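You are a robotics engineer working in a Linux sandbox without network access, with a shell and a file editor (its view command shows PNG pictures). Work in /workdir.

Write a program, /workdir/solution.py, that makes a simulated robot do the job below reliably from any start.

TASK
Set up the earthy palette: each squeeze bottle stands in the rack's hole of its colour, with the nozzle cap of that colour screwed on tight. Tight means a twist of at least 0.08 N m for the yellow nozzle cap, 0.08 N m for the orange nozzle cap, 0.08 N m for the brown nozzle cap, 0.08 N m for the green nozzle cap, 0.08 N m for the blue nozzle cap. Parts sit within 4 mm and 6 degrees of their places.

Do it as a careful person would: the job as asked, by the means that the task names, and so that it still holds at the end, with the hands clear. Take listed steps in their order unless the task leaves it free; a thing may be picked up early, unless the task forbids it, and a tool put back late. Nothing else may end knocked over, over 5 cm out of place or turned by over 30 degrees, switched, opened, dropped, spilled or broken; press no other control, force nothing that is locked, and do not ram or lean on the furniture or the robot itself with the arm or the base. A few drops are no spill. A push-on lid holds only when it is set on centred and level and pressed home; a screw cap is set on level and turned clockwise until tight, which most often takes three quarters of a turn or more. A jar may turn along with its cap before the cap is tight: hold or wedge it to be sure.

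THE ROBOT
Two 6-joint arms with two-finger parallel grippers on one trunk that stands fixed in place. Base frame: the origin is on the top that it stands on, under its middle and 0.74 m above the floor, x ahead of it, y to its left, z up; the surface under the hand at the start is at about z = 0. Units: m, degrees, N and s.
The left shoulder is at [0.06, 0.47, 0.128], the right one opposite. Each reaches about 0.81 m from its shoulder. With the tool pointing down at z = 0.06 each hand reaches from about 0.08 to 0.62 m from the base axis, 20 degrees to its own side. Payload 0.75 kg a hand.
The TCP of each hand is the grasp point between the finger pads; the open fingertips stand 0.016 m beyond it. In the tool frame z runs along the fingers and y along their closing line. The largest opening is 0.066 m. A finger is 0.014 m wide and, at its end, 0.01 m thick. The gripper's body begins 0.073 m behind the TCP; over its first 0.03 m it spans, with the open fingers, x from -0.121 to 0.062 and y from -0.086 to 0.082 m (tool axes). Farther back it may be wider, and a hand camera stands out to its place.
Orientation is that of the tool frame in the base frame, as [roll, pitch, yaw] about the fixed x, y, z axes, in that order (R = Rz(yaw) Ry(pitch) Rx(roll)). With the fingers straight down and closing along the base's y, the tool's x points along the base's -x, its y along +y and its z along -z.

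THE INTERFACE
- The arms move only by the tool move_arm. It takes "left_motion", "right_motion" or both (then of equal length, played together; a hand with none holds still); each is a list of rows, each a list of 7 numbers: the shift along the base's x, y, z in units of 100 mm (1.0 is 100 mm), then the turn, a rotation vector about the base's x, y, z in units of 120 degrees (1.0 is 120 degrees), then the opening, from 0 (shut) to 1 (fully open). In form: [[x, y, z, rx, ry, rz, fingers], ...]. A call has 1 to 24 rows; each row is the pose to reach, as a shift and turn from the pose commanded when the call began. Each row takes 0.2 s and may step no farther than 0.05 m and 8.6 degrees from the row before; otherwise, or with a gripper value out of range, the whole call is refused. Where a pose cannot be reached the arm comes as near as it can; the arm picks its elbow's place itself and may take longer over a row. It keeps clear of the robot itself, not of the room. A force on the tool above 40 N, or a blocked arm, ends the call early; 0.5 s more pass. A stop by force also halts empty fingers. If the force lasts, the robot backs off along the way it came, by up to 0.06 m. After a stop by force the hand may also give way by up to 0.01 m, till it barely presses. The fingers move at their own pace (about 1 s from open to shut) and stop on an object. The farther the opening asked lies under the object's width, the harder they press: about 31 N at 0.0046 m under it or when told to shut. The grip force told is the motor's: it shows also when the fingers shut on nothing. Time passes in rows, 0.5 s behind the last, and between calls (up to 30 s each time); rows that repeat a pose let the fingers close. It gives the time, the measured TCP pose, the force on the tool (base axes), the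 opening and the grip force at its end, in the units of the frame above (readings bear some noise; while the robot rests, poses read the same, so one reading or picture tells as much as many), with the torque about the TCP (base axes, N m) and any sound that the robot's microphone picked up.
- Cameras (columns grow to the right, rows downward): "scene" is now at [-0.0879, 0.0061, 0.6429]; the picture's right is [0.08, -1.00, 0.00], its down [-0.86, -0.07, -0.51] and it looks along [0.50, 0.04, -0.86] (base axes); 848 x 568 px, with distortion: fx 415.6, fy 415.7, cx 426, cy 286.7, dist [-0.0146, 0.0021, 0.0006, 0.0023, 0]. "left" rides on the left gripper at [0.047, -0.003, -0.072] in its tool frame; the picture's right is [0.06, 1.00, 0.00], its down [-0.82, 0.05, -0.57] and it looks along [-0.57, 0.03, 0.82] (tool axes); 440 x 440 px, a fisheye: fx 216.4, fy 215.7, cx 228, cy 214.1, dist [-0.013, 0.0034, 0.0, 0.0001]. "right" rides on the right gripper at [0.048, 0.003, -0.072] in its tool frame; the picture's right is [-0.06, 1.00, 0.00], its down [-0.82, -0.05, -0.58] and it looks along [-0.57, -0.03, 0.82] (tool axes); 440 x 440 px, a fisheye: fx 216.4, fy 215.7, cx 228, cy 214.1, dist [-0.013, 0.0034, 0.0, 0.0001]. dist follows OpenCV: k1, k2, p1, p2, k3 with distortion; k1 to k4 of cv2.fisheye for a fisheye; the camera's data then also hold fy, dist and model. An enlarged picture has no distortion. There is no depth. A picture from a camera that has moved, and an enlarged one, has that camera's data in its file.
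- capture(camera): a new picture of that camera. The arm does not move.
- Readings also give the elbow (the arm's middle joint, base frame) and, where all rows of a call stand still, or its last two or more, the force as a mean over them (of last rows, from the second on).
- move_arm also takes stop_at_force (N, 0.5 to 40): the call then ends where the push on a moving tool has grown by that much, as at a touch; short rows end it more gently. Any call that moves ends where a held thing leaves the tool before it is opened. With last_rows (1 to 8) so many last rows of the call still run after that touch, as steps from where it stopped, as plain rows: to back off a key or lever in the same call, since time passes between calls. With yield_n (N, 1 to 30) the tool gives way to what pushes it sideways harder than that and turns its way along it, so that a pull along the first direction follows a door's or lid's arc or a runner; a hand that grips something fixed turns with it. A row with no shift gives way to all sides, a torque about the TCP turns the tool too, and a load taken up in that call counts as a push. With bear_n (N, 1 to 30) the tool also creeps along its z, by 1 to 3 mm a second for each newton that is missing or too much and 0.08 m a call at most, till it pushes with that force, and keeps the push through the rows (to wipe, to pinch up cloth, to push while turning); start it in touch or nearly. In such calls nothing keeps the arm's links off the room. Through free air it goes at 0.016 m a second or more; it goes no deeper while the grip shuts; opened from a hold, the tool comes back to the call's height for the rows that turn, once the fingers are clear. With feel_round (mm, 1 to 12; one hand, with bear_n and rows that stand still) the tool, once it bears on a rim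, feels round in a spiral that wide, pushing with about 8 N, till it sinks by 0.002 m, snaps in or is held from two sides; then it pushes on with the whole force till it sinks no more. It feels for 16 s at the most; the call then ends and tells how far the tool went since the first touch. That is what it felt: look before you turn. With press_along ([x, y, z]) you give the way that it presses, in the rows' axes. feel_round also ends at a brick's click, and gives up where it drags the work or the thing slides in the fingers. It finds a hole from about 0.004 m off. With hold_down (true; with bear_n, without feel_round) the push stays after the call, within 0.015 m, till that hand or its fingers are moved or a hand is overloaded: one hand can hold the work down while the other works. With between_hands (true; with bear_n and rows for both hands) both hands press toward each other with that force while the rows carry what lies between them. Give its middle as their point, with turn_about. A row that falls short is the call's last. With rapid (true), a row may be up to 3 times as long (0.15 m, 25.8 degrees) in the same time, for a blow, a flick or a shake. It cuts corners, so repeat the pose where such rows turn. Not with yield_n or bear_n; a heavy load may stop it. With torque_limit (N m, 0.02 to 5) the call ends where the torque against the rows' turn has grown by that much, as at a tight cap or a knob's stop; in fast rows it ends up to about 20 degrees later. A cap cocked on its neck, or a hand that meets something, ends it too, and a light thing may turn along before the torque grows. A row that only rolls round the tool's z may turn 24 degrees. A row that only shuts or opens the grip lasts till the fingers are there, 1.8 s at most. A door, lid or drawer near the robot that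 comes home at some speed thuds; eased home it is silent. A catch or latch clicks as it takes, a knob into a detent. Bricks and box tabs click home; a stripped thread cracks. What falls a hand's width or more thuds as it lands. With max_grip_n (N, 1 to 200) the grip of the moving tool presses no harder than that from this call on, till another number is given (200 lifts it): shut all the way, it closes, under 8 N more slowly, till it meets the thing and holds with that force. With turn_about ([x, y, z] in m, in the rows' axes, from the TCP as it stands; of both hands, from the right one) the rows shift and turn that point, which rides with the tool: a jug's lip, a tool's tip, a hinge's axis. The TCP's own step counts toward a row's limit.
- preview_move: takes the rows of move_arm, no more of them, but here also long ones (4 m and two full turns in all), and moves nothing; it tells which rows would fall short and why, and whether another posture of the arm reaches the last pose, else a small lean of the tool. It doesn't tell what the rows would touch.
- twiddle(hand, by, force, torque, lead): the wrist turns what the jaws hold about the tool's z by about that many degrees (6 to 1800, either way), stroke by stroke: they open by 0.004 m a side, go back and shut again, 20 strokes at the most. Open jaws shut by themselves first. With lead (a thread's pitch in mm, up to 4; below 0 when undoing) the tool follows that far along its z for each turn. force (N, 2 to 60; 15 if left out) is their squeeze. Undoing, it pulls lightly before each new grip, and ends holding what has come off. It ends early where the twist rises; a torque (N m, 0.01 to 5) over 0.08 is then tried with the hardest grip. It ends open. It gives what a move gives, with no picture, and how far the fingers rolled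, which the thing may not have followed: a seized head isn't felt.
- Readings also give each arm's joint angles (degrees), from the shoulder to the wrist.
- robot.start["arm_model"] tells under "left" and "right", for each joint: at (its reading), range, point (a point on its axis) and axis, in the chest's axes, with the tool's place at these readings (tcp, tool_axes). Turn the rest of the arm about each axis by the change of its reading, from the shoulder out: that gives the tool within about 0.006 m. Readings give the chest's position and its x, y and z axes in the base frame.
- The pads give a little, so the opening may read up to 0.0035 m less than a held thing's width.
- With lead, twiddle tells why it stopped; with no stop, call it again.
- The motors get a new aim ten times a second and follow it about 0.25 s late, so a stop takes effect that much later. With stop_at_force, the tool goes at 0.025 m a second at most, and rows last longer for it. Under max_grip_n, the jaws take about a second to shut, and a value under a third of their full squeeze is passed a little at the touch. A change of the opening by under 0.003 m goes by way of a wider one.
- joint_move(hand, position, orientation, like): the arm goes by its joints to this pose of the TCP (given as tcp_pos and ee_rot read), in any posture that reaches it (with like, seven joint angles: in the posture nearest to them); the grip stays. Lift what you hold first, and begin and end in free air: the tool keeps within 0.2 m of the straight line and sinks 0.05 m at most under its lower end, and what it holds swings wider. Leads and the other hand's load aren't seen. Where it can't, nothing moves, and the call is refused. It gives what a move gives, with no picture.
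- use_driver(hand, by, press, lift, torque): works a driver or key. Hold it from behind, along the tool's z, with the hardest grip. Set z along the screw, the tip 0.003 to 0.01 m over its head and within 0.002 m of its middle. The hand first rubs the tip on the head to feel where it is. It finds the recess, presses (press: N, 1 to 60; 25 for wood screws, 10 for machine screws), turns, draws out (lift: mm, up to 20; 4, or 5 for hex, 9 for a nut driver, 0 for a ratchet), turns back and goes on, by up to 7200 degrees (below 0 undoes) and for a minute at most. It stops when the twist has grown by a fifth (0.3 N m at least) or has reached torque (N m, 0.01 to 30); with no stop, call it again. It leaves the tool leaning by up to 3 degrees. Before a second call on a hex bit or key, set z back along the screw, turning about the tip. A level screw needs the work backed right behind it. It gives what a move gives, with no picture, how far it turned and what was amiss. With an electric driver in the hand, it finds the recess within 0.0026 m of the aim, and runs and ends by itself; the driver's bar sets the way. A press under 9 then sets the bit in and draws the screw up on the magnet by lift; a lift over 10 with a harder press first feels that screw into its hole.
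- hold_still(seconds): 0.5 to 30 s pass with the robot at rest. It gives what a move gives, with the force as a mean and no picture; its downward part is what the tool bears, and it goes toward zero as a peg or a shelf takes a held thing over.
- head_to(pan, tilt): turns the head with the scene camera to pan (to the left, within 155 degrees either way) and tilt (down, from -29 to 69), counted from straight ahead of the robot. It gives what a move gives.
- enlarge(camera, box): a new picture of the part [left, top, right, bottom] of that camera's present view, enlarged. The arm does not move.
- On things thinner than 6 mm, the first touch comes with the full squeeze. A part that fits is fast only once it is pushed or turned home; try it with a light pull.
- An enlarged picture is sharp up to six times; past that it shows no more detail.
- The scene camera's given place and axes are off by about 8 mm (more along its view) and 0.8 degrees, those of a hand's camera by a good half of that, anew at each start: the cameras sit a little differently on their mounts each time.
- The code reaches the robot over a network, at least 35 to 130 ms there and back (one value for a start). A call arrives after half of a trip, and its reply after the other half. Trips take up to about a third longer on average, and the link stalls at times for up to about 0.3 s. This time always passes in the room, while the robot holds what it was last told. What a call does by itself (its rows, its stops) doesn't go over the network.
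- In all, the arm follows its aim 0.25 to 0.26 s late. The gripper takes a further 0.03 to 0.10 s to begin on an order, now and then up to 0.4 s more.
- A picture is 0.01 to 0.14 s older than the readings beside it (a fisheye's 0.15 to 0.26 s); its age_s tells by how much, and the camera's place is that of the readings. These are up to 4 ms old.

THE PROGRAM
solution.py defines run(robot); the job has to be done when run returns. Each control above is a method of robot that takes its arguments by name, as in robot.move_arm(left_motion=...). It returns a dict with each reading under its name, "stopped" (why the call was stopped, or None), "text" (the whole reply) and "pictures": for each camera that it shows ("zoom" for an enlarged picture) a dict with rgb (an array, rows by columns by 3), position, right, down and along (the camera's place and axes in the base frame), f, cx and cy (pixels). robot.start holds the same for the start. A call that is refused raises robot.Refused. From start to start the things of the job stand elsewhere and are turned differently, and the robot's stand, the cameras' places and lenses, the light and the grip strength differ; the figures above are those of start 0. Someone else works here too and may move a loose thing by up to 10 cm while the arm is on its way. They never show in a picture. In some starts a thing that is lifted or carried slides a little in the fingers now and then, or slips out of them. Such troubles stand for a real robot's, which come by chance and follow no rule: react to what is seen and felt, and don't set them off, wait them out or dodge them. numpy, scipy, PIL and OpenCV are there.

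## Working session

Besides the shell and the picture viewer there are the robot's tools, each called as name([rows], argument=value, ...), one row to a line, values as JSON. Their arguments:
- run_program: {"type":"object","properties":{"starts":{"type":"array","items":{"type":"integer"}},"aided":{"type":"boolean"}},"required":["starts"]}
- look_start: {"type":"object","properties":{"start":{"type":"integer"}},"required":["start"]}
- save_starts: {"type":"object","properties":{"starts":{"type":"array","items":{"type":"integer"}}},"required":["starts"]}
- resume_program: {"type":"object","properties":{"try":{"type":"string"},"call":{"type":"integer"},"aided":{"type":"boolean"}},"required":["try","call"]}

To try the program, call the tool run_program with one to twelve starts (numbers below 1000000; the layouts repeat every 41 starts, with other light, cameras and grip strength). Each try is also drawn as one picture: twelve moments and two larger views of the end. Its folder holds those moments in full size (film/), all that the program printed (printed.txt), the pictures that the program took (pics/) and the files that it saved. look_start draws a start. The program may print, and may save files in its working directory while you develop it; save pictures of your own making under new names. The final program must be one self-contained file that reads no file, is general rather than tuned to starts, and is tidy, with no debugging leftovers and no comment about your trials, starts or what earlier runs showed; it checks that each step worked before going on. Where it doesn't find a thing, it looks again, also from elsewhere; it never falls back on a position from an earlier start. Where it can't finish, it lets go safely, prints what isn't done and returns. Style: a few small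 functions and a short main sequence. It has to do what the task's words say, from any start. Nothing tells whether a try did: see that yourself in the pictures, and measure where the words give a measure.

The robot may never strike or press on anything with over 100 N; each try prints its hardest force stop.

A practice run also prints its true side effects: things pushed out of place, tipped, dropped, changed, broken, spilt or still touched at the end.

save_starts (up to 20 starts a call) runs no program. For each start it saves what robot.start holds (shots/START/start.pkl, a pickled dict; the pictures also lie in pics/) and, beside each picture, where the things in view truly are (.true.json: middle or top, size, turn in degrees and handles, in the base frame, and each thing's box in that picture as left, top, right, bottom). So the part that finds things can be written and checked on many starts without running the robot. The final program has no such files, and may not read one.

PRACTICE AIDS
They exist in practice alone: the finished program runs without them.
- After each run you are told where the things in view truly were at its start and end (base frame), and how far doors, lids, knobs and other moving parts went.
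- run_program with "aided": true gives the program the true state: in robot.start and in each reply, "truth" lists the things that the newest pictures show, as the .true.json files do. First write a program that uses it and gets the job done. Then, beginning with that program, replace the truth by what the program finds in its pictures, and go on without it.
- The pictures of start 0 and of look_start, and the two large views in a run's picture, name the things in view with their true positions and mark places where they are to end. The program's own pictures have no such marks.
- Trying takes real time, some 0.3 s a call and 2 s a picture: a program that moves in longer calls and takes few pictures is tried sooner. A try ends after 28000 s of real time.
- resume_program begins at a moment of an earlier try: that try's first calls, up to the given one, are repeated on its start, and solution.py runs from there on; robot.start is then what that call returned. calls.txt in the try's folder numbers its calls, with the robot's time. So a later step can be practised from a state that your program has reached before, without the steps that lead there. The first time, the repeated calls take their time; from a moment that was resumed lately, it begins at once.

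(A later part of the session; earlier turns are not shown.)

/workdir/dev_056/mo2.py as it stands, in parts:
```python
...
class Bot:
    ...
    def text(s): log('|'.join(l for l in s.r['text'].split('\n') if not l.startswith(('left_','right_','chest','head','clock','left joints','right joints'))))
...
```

View /workdir/runs/059_start705/film.png

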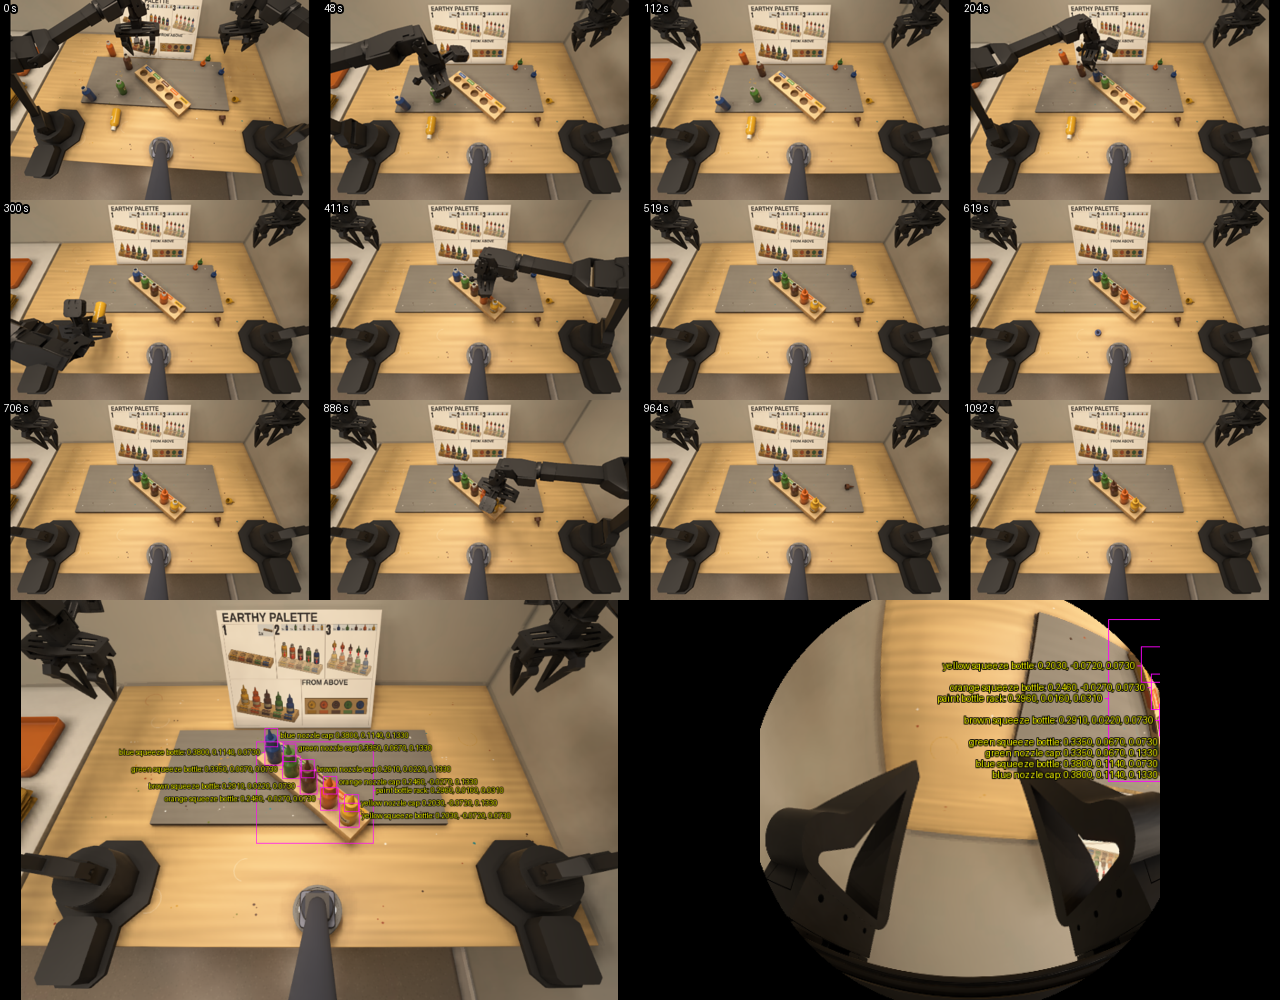

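run_program(starts=[713,715,716,717,719,720,721,723,724,725,727,728], aided=false)

```text
start 713: the program ran to its end; ended at 900 s after 534 calls; force stops 0; side effects: none; picture: runs/060_start713/film.png
truly, at the start (base frame, m): paint bottle rack middle [0.179, 0.047, 0.031], turned 78.0 degrees; yellow squeeze bottle middle [0.434, 0.185, 0.065], turned 164.0 degrees; orange squeeze bottle middle [0.528, 0.335, 0.02], turned -90.0 degrees; brown squeeze bottle middle [0.397, -0.056, 0.065], turned 49.0 degrees; green squeeze bottle middle [0.225, 0.298, 0.065], turned -164.0 degrees; blue squeeze bottle middle [0.318, 0.489, 0.02], turned -1.0 degrees; yellow nozzle cap middle [0.397, -0.337, 0.037], turned -52.0 degrees; orange nozzle cap middle [0.459, -0.275, 0.037], turned -57.0 degrees; brown nozzle cap middle [0.344, -0.362, 0.023], turned 137.0 degrees; green nozzle cap middle [0.238, -0.409, 0.023], turned -163.0 degrees; blue nozzle cap middle [0.135, -0.258, 0.023], turned 59.0 degrees; bottle work board middle [0.305, 0.031, 0.007], turned -89.0 degrees; palette leaflet middle [0.58, -0.021, 0.133], turned -90.0 degrees
truly, at the end (base frame, m): paint bottle rack middle [0.178, 0.045, 0.031], turned 78.0 degrees; yellow squeeze bottle middle [0.145, -0.079, 0.073], turned 89.0 degrees; orange squeeze bottle middle [0.159, -0.017, 0.073], turned 54.0 degrees; brown squeeze bottle middle [0.17, 0.046, 0.073], turned 52.0 degrees; green squeeze bottle middle [0.184, 0.109, 0.073], turned 134.0 degrees; blue squeeze bottle middle [0.198, 0.171, 0.073], turned 44.0 degrees; yellow nozzle cap middle [0.145, -0.079, 0.133], turned -31.0 degrees; orange nozzle cap middle [0.159, -0.017, 0.133], turned -8.0 degrees; brown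 nozzle cap middle [0.17, 0.046, 0.133], turned 89.0 degrees; green nozzle cap middle [0.184, 0.109, 0.133], turned -171.0 degrees; blue nozzle cap middle [0.198, 0.171, 0.133], turned 51.0 degrees
Done.

start 715: the program ran to its end; ended at 868 s after 471 calls; force stops 0; side effects: none; picture: runs/060_start715/film.png
truly, at the start (base frame, m): paint bottle rack middle [0.268, -0.07, 0.031], turned -101.0 degrees; yellow squeeze bottle middle [0.307, 0.332, 0.065], turned -142.0 degrees; orange squeeze bottle middle [0.057, 0.084, 0.02], turned -102.0 degrees; brown squeeze bottle middle [0.419, 0.434, 0.02], turned 171.0 degrees; green squeeze bottle middle [0.164, 0.304, 0.065], turned 119.0 degrees; blue squeeze bottle middle [0.366, 0.185, 0.065], turned -163.0 degrees; yellow nozzle cap middle [0.374, 0.024, 0.037], turned 72.0 degrees; orange nozzle cap middle [0.276, -0.353, 0.037], turned -76.0 degrees; brown nozzle cap middle [0.306, -0.303, 0.037], turned 125.0 degrees; green nozzle cap middle [0.156, 0.002, 0.037], turned -116.0 degrees; blue nozzle cap middle [0.43, -0.138, 0.037], turned -36.0 degrees; bottle work board middle [0.3, -0.025, 0.007], turned -92.0 degrees; palette leaflet middle [0.586, -0.118, 0.133], turned -90.0 degrees
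truly, at the end (base frame, m): paint bottle rack middle [0.268, -0.07, 0.031], turned -101.0 degrees; yellow squeeze bottle middle [0.3, 0.055, 0.073], turned 154.0 degrees; orange squeeze bottle middle [0.286, -0.008, 0.073], turned 132.0 degrees; brown squeeze bottle middle [0.274, -0.07, 0.073], turned 61.0 degrees; green squeeze bottle middle [0.262, -0.133, 0.073], turned 120.0 degrees; blue squeeze bottle middle [0.25, -0.196, 0.073], turned -164.0 degrees; yellow nozzle cap middle [0.3, 0.055, 0.133], turned 74.0 degrees; orange nozzle cap middle [0.286, -0.008, 0.133], turned -111.0 degrees; brown nozzle cap middle [0.274, -0.07, 0.133], turned 105.0 degrees; green nozzle cap middle [0.262, -0.133, 0.133], turned -172.0 degrees; blue nozzle cap middle [0.25, -0.196, 0.133], turned -67.0 degrees; palette leaflet middle [0.586, -0.118, 0.133], turned -90.0 degrees
Done.

start 716: the program ran to its end; ended at 972 s after 602 calls; force stops 0; side effects: none; picture: runs/060_start716/film.png
truly, at the start (base frame, m): paint bottle rack middle [0.238, 0.176, 0.031], turned 2.0 degrees; yellow squeeze bottle middle [0.49, 0.391, 0.051], turned 173.0 degrees; orange squeeze bottle middle [0.221, 0.305, 0.065], turned -52.0 degrees; brown squeeze bottle middle [0.328, 0.308, 0.065], turned -38.0 degrees; green squeeze bottle middle [0.318, 0.413, 0.065], turned 120.0 degrees; blue squeeze bottle middle [0.551, 0.322, 0.02], turned 89.0 degrees; yellow nozzle cap middle [0.327, -0.348, 0.023], turned -7.0 degrees; orange nozzle cap middle [0.424, -0.277, 0.037], turned -69.0 degrees; brown nozzle cap middle [0.311, -0.247, 0.037], turned 176.0 degrees; green nozzle cap middle [0.341, -0.017, 0.037], turned -163.0 degrees; blue nozzle cap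 middle [0.522, -0.265, 0.011], turned -64.0 degrees; bottle work board middle [0.309, 0.048, 0.007], turned -90.0 degrees; palette leaflet middle [0.579, 0.036, 0.133], turned -91.0 degrees
truly, at the end (base frame, m): paint bottle rack middle [0.238, 0.178, 0.031], turned 2.0 degrees; yellow squeeze bottle middle [0.11, 0.181, 0.073], turned 115.0 degrees; orange squeeze bottle middle [0.173, 0.183, 0.073], turned -154.0 degrees; brown squeeze bottle middle [0.236, 0.186, 0.073], turned 128.0 degrees; green squeeze bottle middle [0.301, 0.188, 0.073], turned 6.0 degrees; blue squeeze bottle middle [0.365, 0.19, 0.073], turned 142.0 degrees; yellow nozzle cap middle [0.11, 0.181, 0.133], turned -78.0 degrees; orange nozzle cap middle [0.173, 0.183, 0.133], turned -148.0 degrees; brown nozzle cap middle [0.236, 0.186, 0.133], turned 33.0 degrees; green nozzle cap middle [0.301, 0.188, 0.133], turned 95.0 degrees; blue nozzle cap middle [0.365, 0.19, 0.133], turned 112.0 degrees
Done.

start 717: the program ran to its end; ended at 918 s after 535 calls; force stops 0; side effects: none; picture: runs/060_start717/film.png
truly, at the start (base frame, m): paint bottle rack middle [0.306, -0.054, 0.031], turned -102.0 degrees; yellow squeeze bottle middle [0.396, 0.285, 0.065], turned 61.0 degrees; orange squeeze bottle middle [0.105, 0.052, 0.065], turned 63.0 degrees; brown squeeze bottle middle [0.162, -0.063, 0.065], turned 32.0 degrees; green squeeze bottle middle [0.139, 0.252, 0.065], turned -24.0 degrees; blue squeeze bottle middle [0.392, 0.354, 0.051], turned -147.0 degrees; yellow nozzle cap middle [0.373, -0.297, 0.037], turned -174.0 degrees; orange nozzle cap middle [0.046, -0.27, 0.011], turned -93.0 degrees; brown nozzle cap middle [0.179, -0.364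, 0.037], turned -30.0 degrees; green nozzle cap middle [0.208, -0.448, 0.023], turned 155.0 degrees; blue nozzle cap middle [0.12, -0.175, 0.037], turned -11.0 degrees; bottle work board middle [0.259, -0.052, 0.007], turned -90.0 degrees; palette leaflet middle [0.527, -0.052, 0.133], turned -90.0 degrees
truly, at the end (base frame, m): paint bottle rack middle [0.306, -0.053, 0.031], turned -102.0 degrees; yellow squeeze bottle middle [0.34, 0.072, 0.073], turned 32.0 degrees; orange squeeze bottle middle [0.326, 0.009, 0.073], turned 96.0 degrees; brown squeeze bottle middle [0.313, -0.054, 0.073], turned -36.0 degrees; green squeeze bottle middle [0.299, -0.116, 0.073], turned -35.0 degrees; blue squeeze bottle middle [0.287, -0.18, 0.073], turned 88.0 degrees; yellow nozzle cap middle [0.34, 0.072, 0.133], turned -119.0 degrees; orange nozzle cap middle [0.326, 0.009, 0.133], turned 92.0 degrees; brown nozzle cap middle [0.313, -0.054, 0.133], turned -26.0 degrees; green nozzle cap middle [0.299, -0.116, 0.133], turned 166.0 degrees; blue nozzle cap middle [0.287, -0.18, 0.133], turned -79.0 degrees; palette leaflet middle [0.527, -0.052, 0.133], turned -90.0 degrees
Done.

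start 719: the program ran to its end; ended at 1008 s after 570 calls; force stops 0; side effects: none; picture: runs/060_start719/film.png
truly, at the start (base frame, m): paint bottle rack middle [0.352, -0.052, 0.031], turned -90.0 degrees; yellow squeeze bottle middle [0.487, 0.067, 0.065], turned -160.0 degrees; orange squeeze bottle middle [0.235, -0.031, 0.065], turned 63.0 degrees; brown squeeze bottle middle [0.274, 0.162, 0.065], turned 88.0 degrees; green squeeze bottle middle [0.218, 0.259, 0.065], turned 19.0 degrees; blue squeeze bottle middle [0.608, 0.29, 0.02], turned -95.0 degrees; yellow nozzle cap middle [0.457, -0.306, 0.037], turned 34.0 degrees; orange nozzle cap middle [0.281, -0.374, 0.037], turned 139.0 degrees; brown nozzle cap middle [0.149, -0.356, 0.011], turned 156.0 degrees; green nozzle cap middle [0.44, 0.004, 0.037], turned -46.0 degrees; blue nozzle cap middle [0.269, -0.451, 0.023], turned 82.0 degrees; folded yellow t-shirt middle [0.209, 0.739, 0.031], turned -89.0 degrees; orange tray middle [0.454, 0.797, 0.015], turned -90.0 degrees; folded yellow t-shirt middle [0.201, 0.742, 0.01], turned -91.0 degrees
truly, at the end (base frame, m): paint bottle rack middle [0.351, -0.052, 0.031], turned -90.0 degrees; yellow squeeze bottle middle [0.358, 0.077, 0.073], turned 140.0 degrees; orange squeeze bottle middle [0.358, 0.013, 0.073], turned 69.0 degrees; brown squeeze bottle middle [0.358, -0.052, 0.073], turned 89.0 degrees; green squeeze bottle middle [0.357, -0.115, 0.073], turned 24.0 degrees; blue squeeze bottle middle [0.357, -0.179, 0.073], turned -83.0 degrees; yellow nozzle cap middle [0.358, 0.077, 0.133], turned 113.0 degrees; orange nozzle cap middle [0.358, 0.013, 0.133], turned -134.0 degrees; brown nozzle cap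 middle [0.358, -0.052, 0.133], turned 104.0 degrees; green nozzle cap middle [0.357, -0.115, 0.133], turned -89.0 degrees; blue nozzle cap middle [0.357, -0.179, 0.133], turned 4.0 degrees; folded yellow t-shirt middle [0.209, 0.739, 0.031], turned -89.0 degrees
Done.

start 720: the program ran to its end; ended at 939 s after 582 calls; force stops 0; side effects: none; picture: runs/060_start720/film.png
truly, at the start (base frame, m): paint bottle rack middle [0.323, -0.027, 0.031], turned 97.0 degrees; yellow squeeze bottle middle [0.209, 0.491, 0.02], turned -1.0 degrees; orange squeeze bottle middle [0.253, 0.236, 0.065], turned -14.0 degrees; brown squeeze bottle middle [0.531, 0.401, 0.051], turned 135.0 degrees; green squeeze bottle middle [0.221, 0.155, 0.065], turned -59.0 degrees; blue squeeze bottle middle [0.391, 0.366, 0.065], turned 132.0 degrees; yellow nozzle cap middle [0.193, 0.065, 0.037], turned -141.0 degrees; orange nozzle cap middle [0.433, 0.075, 0.037], turned 65.0 degrees; brown nozzle cap middle [0.443, -0.072, 0.037], turned 138.0 degrees; green nozzle cap middle [0.222, -0.262, 0.037], turned 178.0 degrees; blue nozzle cap middle [0.483, -0.203, 0.037], turned 100.0 degrees; bottle work board middle [0.342, 0.052, 0.007], turned -91.0 degrees; palette leaflet middle [0.634, 0.036, 0.133], turned -89.0 degrees
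truly, at the end (base frame, m): paint bottle rack middle [0.322, -0.026, 0.031], turned 97.0 degrees; yellow squeeze bottle middle [0.33, -0.155, 0.073], turned -166.0 degrees; orange squeeze bottle middle [0.322, -0.092, 0.073], turned -98.0 degrees; brown squeeze bottle middle [0.314, -0.026, 0.073], turned 64.0 degrees; green squeeze bottle middle [0.307, 0.037, 0.073], turned -82.0 degrees; blue squeeze bottle middle [0.299, 0.1, 0.073], turned 48.0 degrees; yellow nozzle cap middle [0.33, -0.155, 0.133], turned 83.0 degrees; orange nozzle cap middle [0.322, -0.092, 0.133], turned -1.0 degrees; brown nozzle cap middle [0.314, -0.026, 0.133], turned 116.0 degrees; green nozzle cap middle [0.307, 0.037, 0.133], turned 145.0 degrees; blue nozzle cap middle [0.299, 0.1, 0.133], turned 8.0 degrees
Setback: the right arm was stopped: stopped in row 6 (right hand): the held thing left the tool; the commanded pose is now the measured one
Done.

start 721: the program ran to its end; ended at 1012 s after 588 calls; force stops 0; side effects: none; picture: runs/060_start721/film.png
truly, at the start (base frame, m): paint bottle rack middle [0.339, 0.005, 0.031], turned -90.0 degrees; yellow squeeze bottle middle [0.424, 0.074, 0.065], turned -89.0 degrees; orange squeeze bottle middle [0.555, 0.298, 0.051], turned -150.0 degrees; brown squeeze bottle middle [0.397, 0.46, 0.02], turned 1.0 degrees; green squeeze bottle middle [0.238, 0.107, 0.065], turned 176.0 degrees; blue squeeze bottle middle [0.343, 0.456, 0.051], turned 121.0 degrees; yellow nozzle cap middle [0.348, -0.36, 0.037], turned -79.0 degrees; orange nozzle cap middle [0.467, -0.317, 0.037], turned 92.0 degrees; brown nozzle cap middle [0.145, -0.188, 0.011], turned -105.0 degrees; green nozzle cap middle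 [0.484, -0.095, 0.037], turned 49.0 degrees; blue nozzle cap middle [0.352, -0.275, 0.037], turned 94.0 degrees; folded yellow t-shirt middle [0.209, 0.839, 0.031], turned -89.0 degrees; folded yellow t-shirt middle [0.201, 0.842, 0.01], turned -91.0 degrees; orange tray middle [0.454, 0.897, 0.015], turned -90.0 degrees; bottle work board middle [0.346, 0.005, 0.007], turned -90.0 degrees; palette leaflet middle [0.634, 0.033, 0.133], turned -89.0 degrees
truly, at the end (base frame, m): paint bottle rack middle [0.339, 0.006, 0.031], turned -90.0 degrees; yellow squeeze bottle middle [0.345, 0.135, 0.073], turned -145.0 degrees; orange squeeze bottle middle [0.345, 0.071, 0.073], turned -63.0 degrees; brown squeeze bottle middle [0.345, 0.007, 0.073], turned 59.0 degrees; green squeeze bottle middle [0.346, -0.057, 0.073], turned 149.0 degrees; blue squeeze bottle middle [0.346, -0.122, 0.073], turned -35.0 degrees; yellow nozzle cap middle [0.345, 0.135, 0.133], turned -74.0 degrees; orange nozzle cap middle [0.345, 0.071, 0.133], turned 97.0 degrees; brown nozzle cap middle [0.345, 0.007, 0.133], turned 174.0 degrees; green nozzle cap middle [0.346, -0.057, 0.133], turned 10.0 degrees; blue nozzle cap middle [0.346, -0.122, 0.133], turned 75.0 degrees
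Done.

start 723: the program ran to its end; ended at 940 s after 571 calls; force stops 0; side effects: none; picture: runs/060_start723/film.png
truly, at the start (base frame, m): paint bottle rack middle [0.356, 0.089, 0.031], turned 95.0 degrees; yellow squeeze bottle middle [0.265, 0.402, 0.065], turned 80.0 degrees; orange squeeze bottle middle [0.195, 0.394, 0.065], turned 98.0 degrees; brown squeeze bottle middle [0.226, 0.11, 0.065], turned 79.0 degrees; green squeeze bottle middle [0.221, 0.248, 0.065], turned 112.0 degrees; blue squeeze bottle middle [0.303, 0.339, 0.065], turned -102.0 degrees; yellow nozzle cap middle [0.208, -0.12, 0.037], turned -132.0 degrees; orange nozzle cap middle [0.536, -0.235, 0.023], turned 100.0 degrees; brown nozzle cap middle [0.301, -0.29, 0.037], turned -112.0 degrees; green nozzle cap middle [0.239, -0.312, 0.023], turned -24.0 degrees; blue nozzle cap middle [0.318, -0.231, 0.037], turned 136.0 degrees; bottle work board middle [0.333, 0.074, 0.007], turned -90.0 degrees; palette leaflet middle [0.617, 0.024, 0.133], turned -91.0 degrees
truly, at the end (base frame, m): paint bottle rack middle [0.354, 0.089, 0.031], turned 95.0 degrees; yellow squeeze bottle middle [0.359, -0.04, 0.073], turned 83.0 degrees; orange squeeze bottle middle [0.352, 0.025, 0.073], turned 122.0 degrees; brown squeeze bottle middle [0.347, 0.089, 0.073], turned 74.0 degrees; green squeeze bottle middle [0.34, 0.153, 0.073], turned 83.0 degrees; blue squeeze bottle middle [0.335, 0.215, 0.073], turned -155.0 degrees; yellow nozzle cap middle [0.359, -0.04, 0.133], turned 158.0 degrees; orange nozzle cap middle [0.352, 0.025, 0.133], turned 109.0 degrees; brown nozzle cap middle [0.347, 0.089, 0.133], turned -32.0 degrees; green nozzle cap middle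 [0.34, 0.153, 0.133], turned -12.0 degrees; blue nozzle cap middle [0.335, 0.215, 0.133], turned 163.0 degrees; bottle work board middle [0.332, 0.074, 0.007], turned -90.0 degrees
Done.

start 724: the program ran to its end; ended at 786 s after 465 calls; force stops 0; side effects: none; picture: runs/060_start724/film.png
truly, at the start (base frame, m): paint bottle rack middle [0.298, -0.085, 0.031], turned -89.0 degrees; yellow squeeze bottle middle [0.221, 0.273, 0.065], turned -172.0 degrees; orange squeeze bottle middle [0.303, 0.223, 0.065], turned -90.0 degrees; brown squeeze bottle middle [0.383, -0.011, 0.065], turned -55.0 degrees; green squeeze bottle middle [0.216, -0.047, 0.065], turned -105.0 degrees; blue squeeze bottle middle [0.428, -0.076, 0.065], turned 90.0 degrees; yellow nozzle cap middle [0.452, -0.378, 0.037], turned 99.0 degrees; orange nozzle cap middle [0.33, -0.441, 0.037], turned 124.0 degrees; brown nozzle cap middle [0.394, -0.274, 0.037], turned -117.0 degrees; green nozzle cap middle [0.352, -0.33, 0.037], turned -104.0 degrees; blue nozzle cap middle [0.225, -0.241, 0.037], turned -114.0 degrees; bottle work board middle [0.305, -0.085, 0.007], turned -89.0 degrees; palette leaflet middle [0.577, -0.052, 0.133], turned -90.0 degrees; orange tray middle [0.404, 0.797, 0.015], turned -90.0 degrees; folded yellow t-shirt middle [0.159, 0.739, 0.031], turned -89.0 degrees; folded yellow t-shirt middle [0.15, 0.742, 0.01], turned -91.0 degrees
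truly, at the end (base frame, m): paint bottle rack middle [0.297, -0.085, 0.031], turned -89.0 degrees; yellow squeeze bottle middle [0.302, 0.044, 0.073], turned 113.0 degrees; orange squeeze bottle middle [0.302, -0.021, 0.073], turned -99.0 degrees; brown squeeze bottle middle [0.303, -0.086, 0.073], turned -115.0 degrees; green squeeze bottle middle [0.303, -0.149, 0.073], turned 170.0 degrees; blue squeeze bottle middle [0.304, -0.212, 0.073], turned 77.0 degrees; yellow nozzle cap middle [0.302, 0.044, 0.133], turned -145.0 degrees; orange nozzle cap middle [0.302, -0.021, 0.133], turned -157.0 degrees; brown nozzle cap middle [0.303, -0.086, 0.133], turned -138.0 degrees; green nozzle cap middle [0.303, -0.149, 0.133], turned -142.0 degrees; blue nozzle cap middle [0.304, -0.212, 0.133], turned 84.0 degrees; bottle work board middle [0.305, -0.085, 0.007], turned -89.0 degrees
Done.

start 725: the program ran to its end; ended at 874 s after 514 calls; force stops 0; side effects: none; picture: runs/060_start725/film.png
truly, at the start (base frame, m): paint bottle rack middle [0.279, -0.027, 0.031], turned 87.0 degrees; yellow squeeze bottle middle [0.348, 0.403, 0.051], turned 85.0 degrees; orange squeeze bottle middle [0.115, 0.199, 0.051], turned 63.0 degrees; brown squeeze bottle middle [0.203, 0.184, 0.065], turned 11.0 degrees; green squeeze bottle middle [0.467, 0.462, 0.02], turned -175.0 degrees; blue squeeze bottle middle [0.428, 0.087, 0.065], turned -2.0 degrees; yellow nozzle cap middle [0.447, -0.3, 0.037], turned 140.0 degrees; orange nozzle cap middle [0.374, -0.157, 0.037], turned 16.0 degrees; brown nozzle cap middle [0.198, -0.152, 0.037], turned 137.0 degrees; green nozzle cap middle [0.429, -0.101, 0.037], turned -25.0 degrees; blue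 nozzle cap middle [0.234, -0.397, 0.023], turned 19.0 degrees; bottle work board middle [0.309, -0.002, 0.007], turned -90.0 degrees; palette leaflet middle [0.587, -0.044, 0.133], turned -91.0 degrees
truly, at the end (base frame, m): paint bottle rack middle [0.279, -0.027, 0.031], turned 87.0 degrees; yellow squeeze bottle middle [0.265, -0.153, 0.073], turned -12.0 degrees; orange squeeze bottle middle [0.268, -0.089, 0.073], turned 40.0 degrees; brown squeeze bottle middle [0.271, -0.026, 0.073], turned 24.0 degrees; green squeeze bottle middle [0.274, 0.039, 0.073], turned 141.0 degrees; blue squeeze bottle middle [0.277, 0.103, 0.073], turned -84.0 degrees; yellow nozzle cap middle [0.265, -0.153, 0.133], turned 173.0 degrees; orange nozzle cap middle [0.268, -0.089, 0.133], turned 6.0 degrees; brown nozzle cap middle [0.271, -0.026, 0.133], turned -36.0 degrees; green nozzle cap middle [0.274, 0.039, 0.133], turned -37.0 degrees; blue nozzle cap middle [0.277, 0.103, 0.133], turned -57.0 degrees
Done.

start 727: the program ran to its end; ended at 903 s after 522 calls; force stops 0; side effects: none; picture: runs/060_start727/film.png
truly, at the start (base frame, m): paint bottle rack middle [0.211, 0.073, 0.031], turned 42.0 degrees; yellow squeeze bottle middle [0.369, 0.387, 0.065], turned 101.0 degrees; orange squeeze bottle middle [0.224, 0.277, 0.065], turned -71.0 degrees; brown squeeze bottle middle [0.366, 0.267, 0.065], turned 8.0 degrees; green squeeze bottle middle [0.257, 0.359, 0.065], turned -8.0 degrees; blue squeeze bottle middle [0.446, 0.018, 0.065], turned 176.0 degrees; yellow nozzle cap middle [0.332, -0.209, 0.037], turned 110.0 degrees; orange nozzle cap middle [0.444, -0.209, 0.037], turned -90.0 degrees; brown nozzle cap middle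 [0.367, -0.362, 0.023], turned -49.0 degrees; green nozzle cap middle [0.217, -0.204, 0.037], turned 169.0 degrees; blue nozzle cap middle [0.314, -0.351, 0.023], turned 16.0 degrees; bottle work board middle [0.336, 0.077, 0.007], turned -92.0 degrees; palette leaflet middle [0.624, 0.033, 0.133], turned -91.0 degrees
truly, at the end (base frame, m): paint bottle rack middle [0.211, 0.074, 0.031], turned 43.0 degrees; yellow squeeze bottle middle [0.114, -0.008, 0.073], turned -38.0 degrees; orange squeeze bottle middle [0.16, 0.037, 0.073], turned -150.0 degrees; brown squeeze bottle middle [0.206, 0.079, 0.073], turned -94.0 degrees; green squeeze bottle middle [0.253, 0.123, 0.073], turned -120.0 degrees; blue squeeze bottle middle [0.299, 0.167, 0.073], turned 98.0 degrees; yellow nozzle cap middle [0.114, -0.008, 0.133], turned 133.0 degrees; orange nozzle cap middle [0.16, 0.037, 0.133], turned -72.0 degrees; brown nozzle cap middle [0.206, 0.079, 0.133], turned -174.0 degrees; green nozzle cap middle [0.253, 0.123, 0.133], turned 64.0 degrees; blue nozzle cap middle [0.299, 0.167, 0.133], turned -1.0 degrees; bottle work board middle [0.336, 0.077, 0.007], turned -92.0 degrees
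Done.

start 728: the program ran to its end; ended at 995 s after 592 calls; force stops 0; side effects: none; picture: runs/060_start728/film.png
truly, at the start (base frame, m): paint bottle rack middle [0.341, -0.061, 0.031], turned -89.0 degrees; yellow squeeze bottle middle [0.466, 0.144, 0.065], turned -23.0 degrees; orange squeeze bottle middle [0.237, -0.029, 0.065], turned 9.0 degrees; brown squeeze bottle middle [0.223, 0.255, 0.065], turned 62.0 degrees; green squeeze bottle middle [0.354, 0.39, 0.02], turned -180.0 degrees; blue squeeze bottle middle [0.205, 0.095, 0.065], turned -125.0 degrees; yellow nozzle cap middle [0.144, -0.228, 0.014], turned -92.0 degrees; orange nozzle cap middle [0.31, -0.297, 0.037], turned 113.0 degrees; brown nozzle cap middle [0.428, 0.014, 0.037], turned 57.0 degrees; green nozzle cap middle [0.151, -0.3, 0.011], turned 149.0 degrees; blue nozzle cap middle [0.381, -0.334, 0.037], turned 38.0 degrees; bottle work board middle [0.348, -0.061, 0.007], turned -89.0 degrees; palette leaflet middle [0.633, -0.051, 0.133], turned -90.0 degrees
truly, at the end (base frame, m): paint bottle rack middle [0.341, -0.061, 0.031], turned -89.0 degrees; yellow squeeze bottle middle [0.347, 0.068, 0.073], turned -94.0 degrees; orange squeeze bottle middle [0.348, 0.004, 0.073], turned -72.0 degrees; brown squeeze bottle middle [0.347, -0.06, 0.073], turned 69.0 degrees; green squeeze bottle middle [0.35, -0.126, 0.073], turned -78.0 degrees; blue squeeze bottle middle [0.35, -0.19, 0.073], turned -84.0 degrees; yellow nozzle cap middle [0.347, 0.068, 0.133], turned 14.0 degrees; orange nozzle cap middle [0.348, 0.004, 0.133], turned -164.0 degrees; brown nozzle cap middle [0.347, -0.06, 0.133], turned -131.0 degrees; green nozzle cap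 middle [0.35, -0.126, 0.133], turned -151.0 degrees; blue nozzle cap middle [0.35, -0.19, 0.133], turned 91.0 degrees; folded yellow t-shirt middle [0.209, 0.739, 0.031], turned -89.0 degrees
Done.
```

```bash
cd /workdir; cmp solution.py runs/060_start728/solution.py && echo "solution.py = tested file"
cd runs; python - <<'E'
import os
from PIL import Image, ImageDraw
f='060_start720'
calls=[l.split() for l in open(f+'/calls.txt')]
shots=[(int(c[0]),c[1]) for c in calls if c[3] in('capture','enlarge')]
pics=sorted(p for p in os.listdir(f+'/pics') if p.endswith('png') and not p.startswith('000'))
k=[int(c[0]) for c in calls if c[3]=='joint_move'][2]
i=max(n for n,s in enumerate(shots) if s[0]<k)
sel=list(zip(shots,pics))[i-2:i+4]
print(k,len(shots),len(pics),sel)
H=380
im=Image.new('RGB',(3*570,2*H)); d=ImageDraw.Draw(im)
for n,(s,p) in enumerate(sel):
    a=Image.open(f'{f}/pics/{p}').convert('RGB'); w=int(H*a.width/a.height)
    im.paste(a.resize((w,H)),(n%3*570,n//3*H)); d.text((n%3*570+3,n//3*H+3),f'{p} {s[1]} s',fill=(255,255,0))
im.save('/workdir/dev/m60.png')
E
```

```text
solution.py = tested file
180 105 105 [((157, '268.5'), '184_left.png'), ((168, '286.1'), '196_scene.png'), ((170, '293.5'), '198_right.png'), ((182, '310.0'), '211_scene.png'), ((183, '310.4'), '212_zoom.png'), ((185, '318.8'), '214_right.png')]
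```

View /workdir/dev/m60.png

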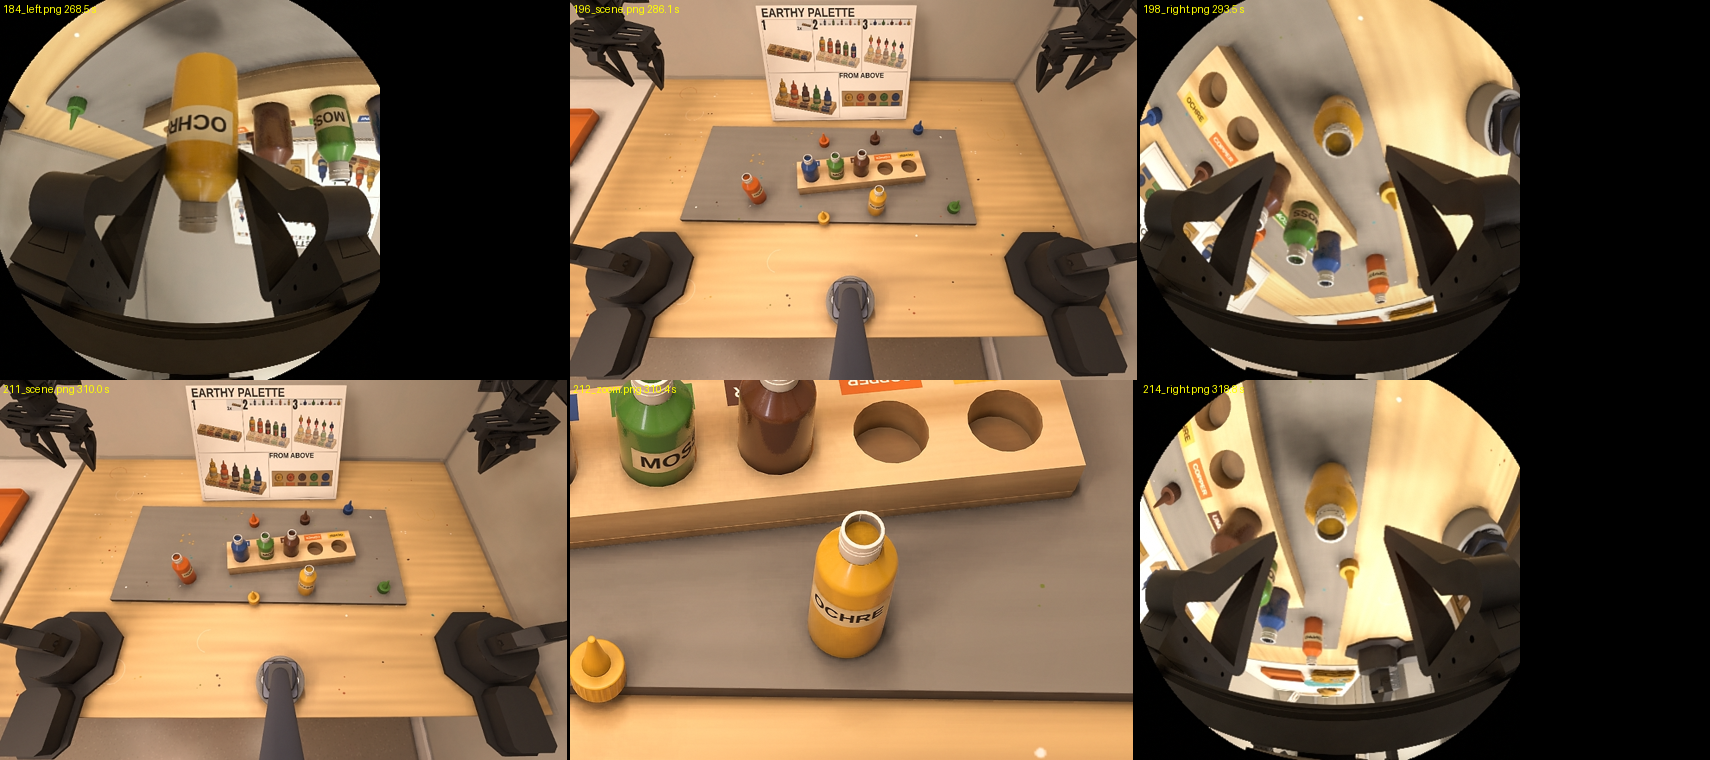

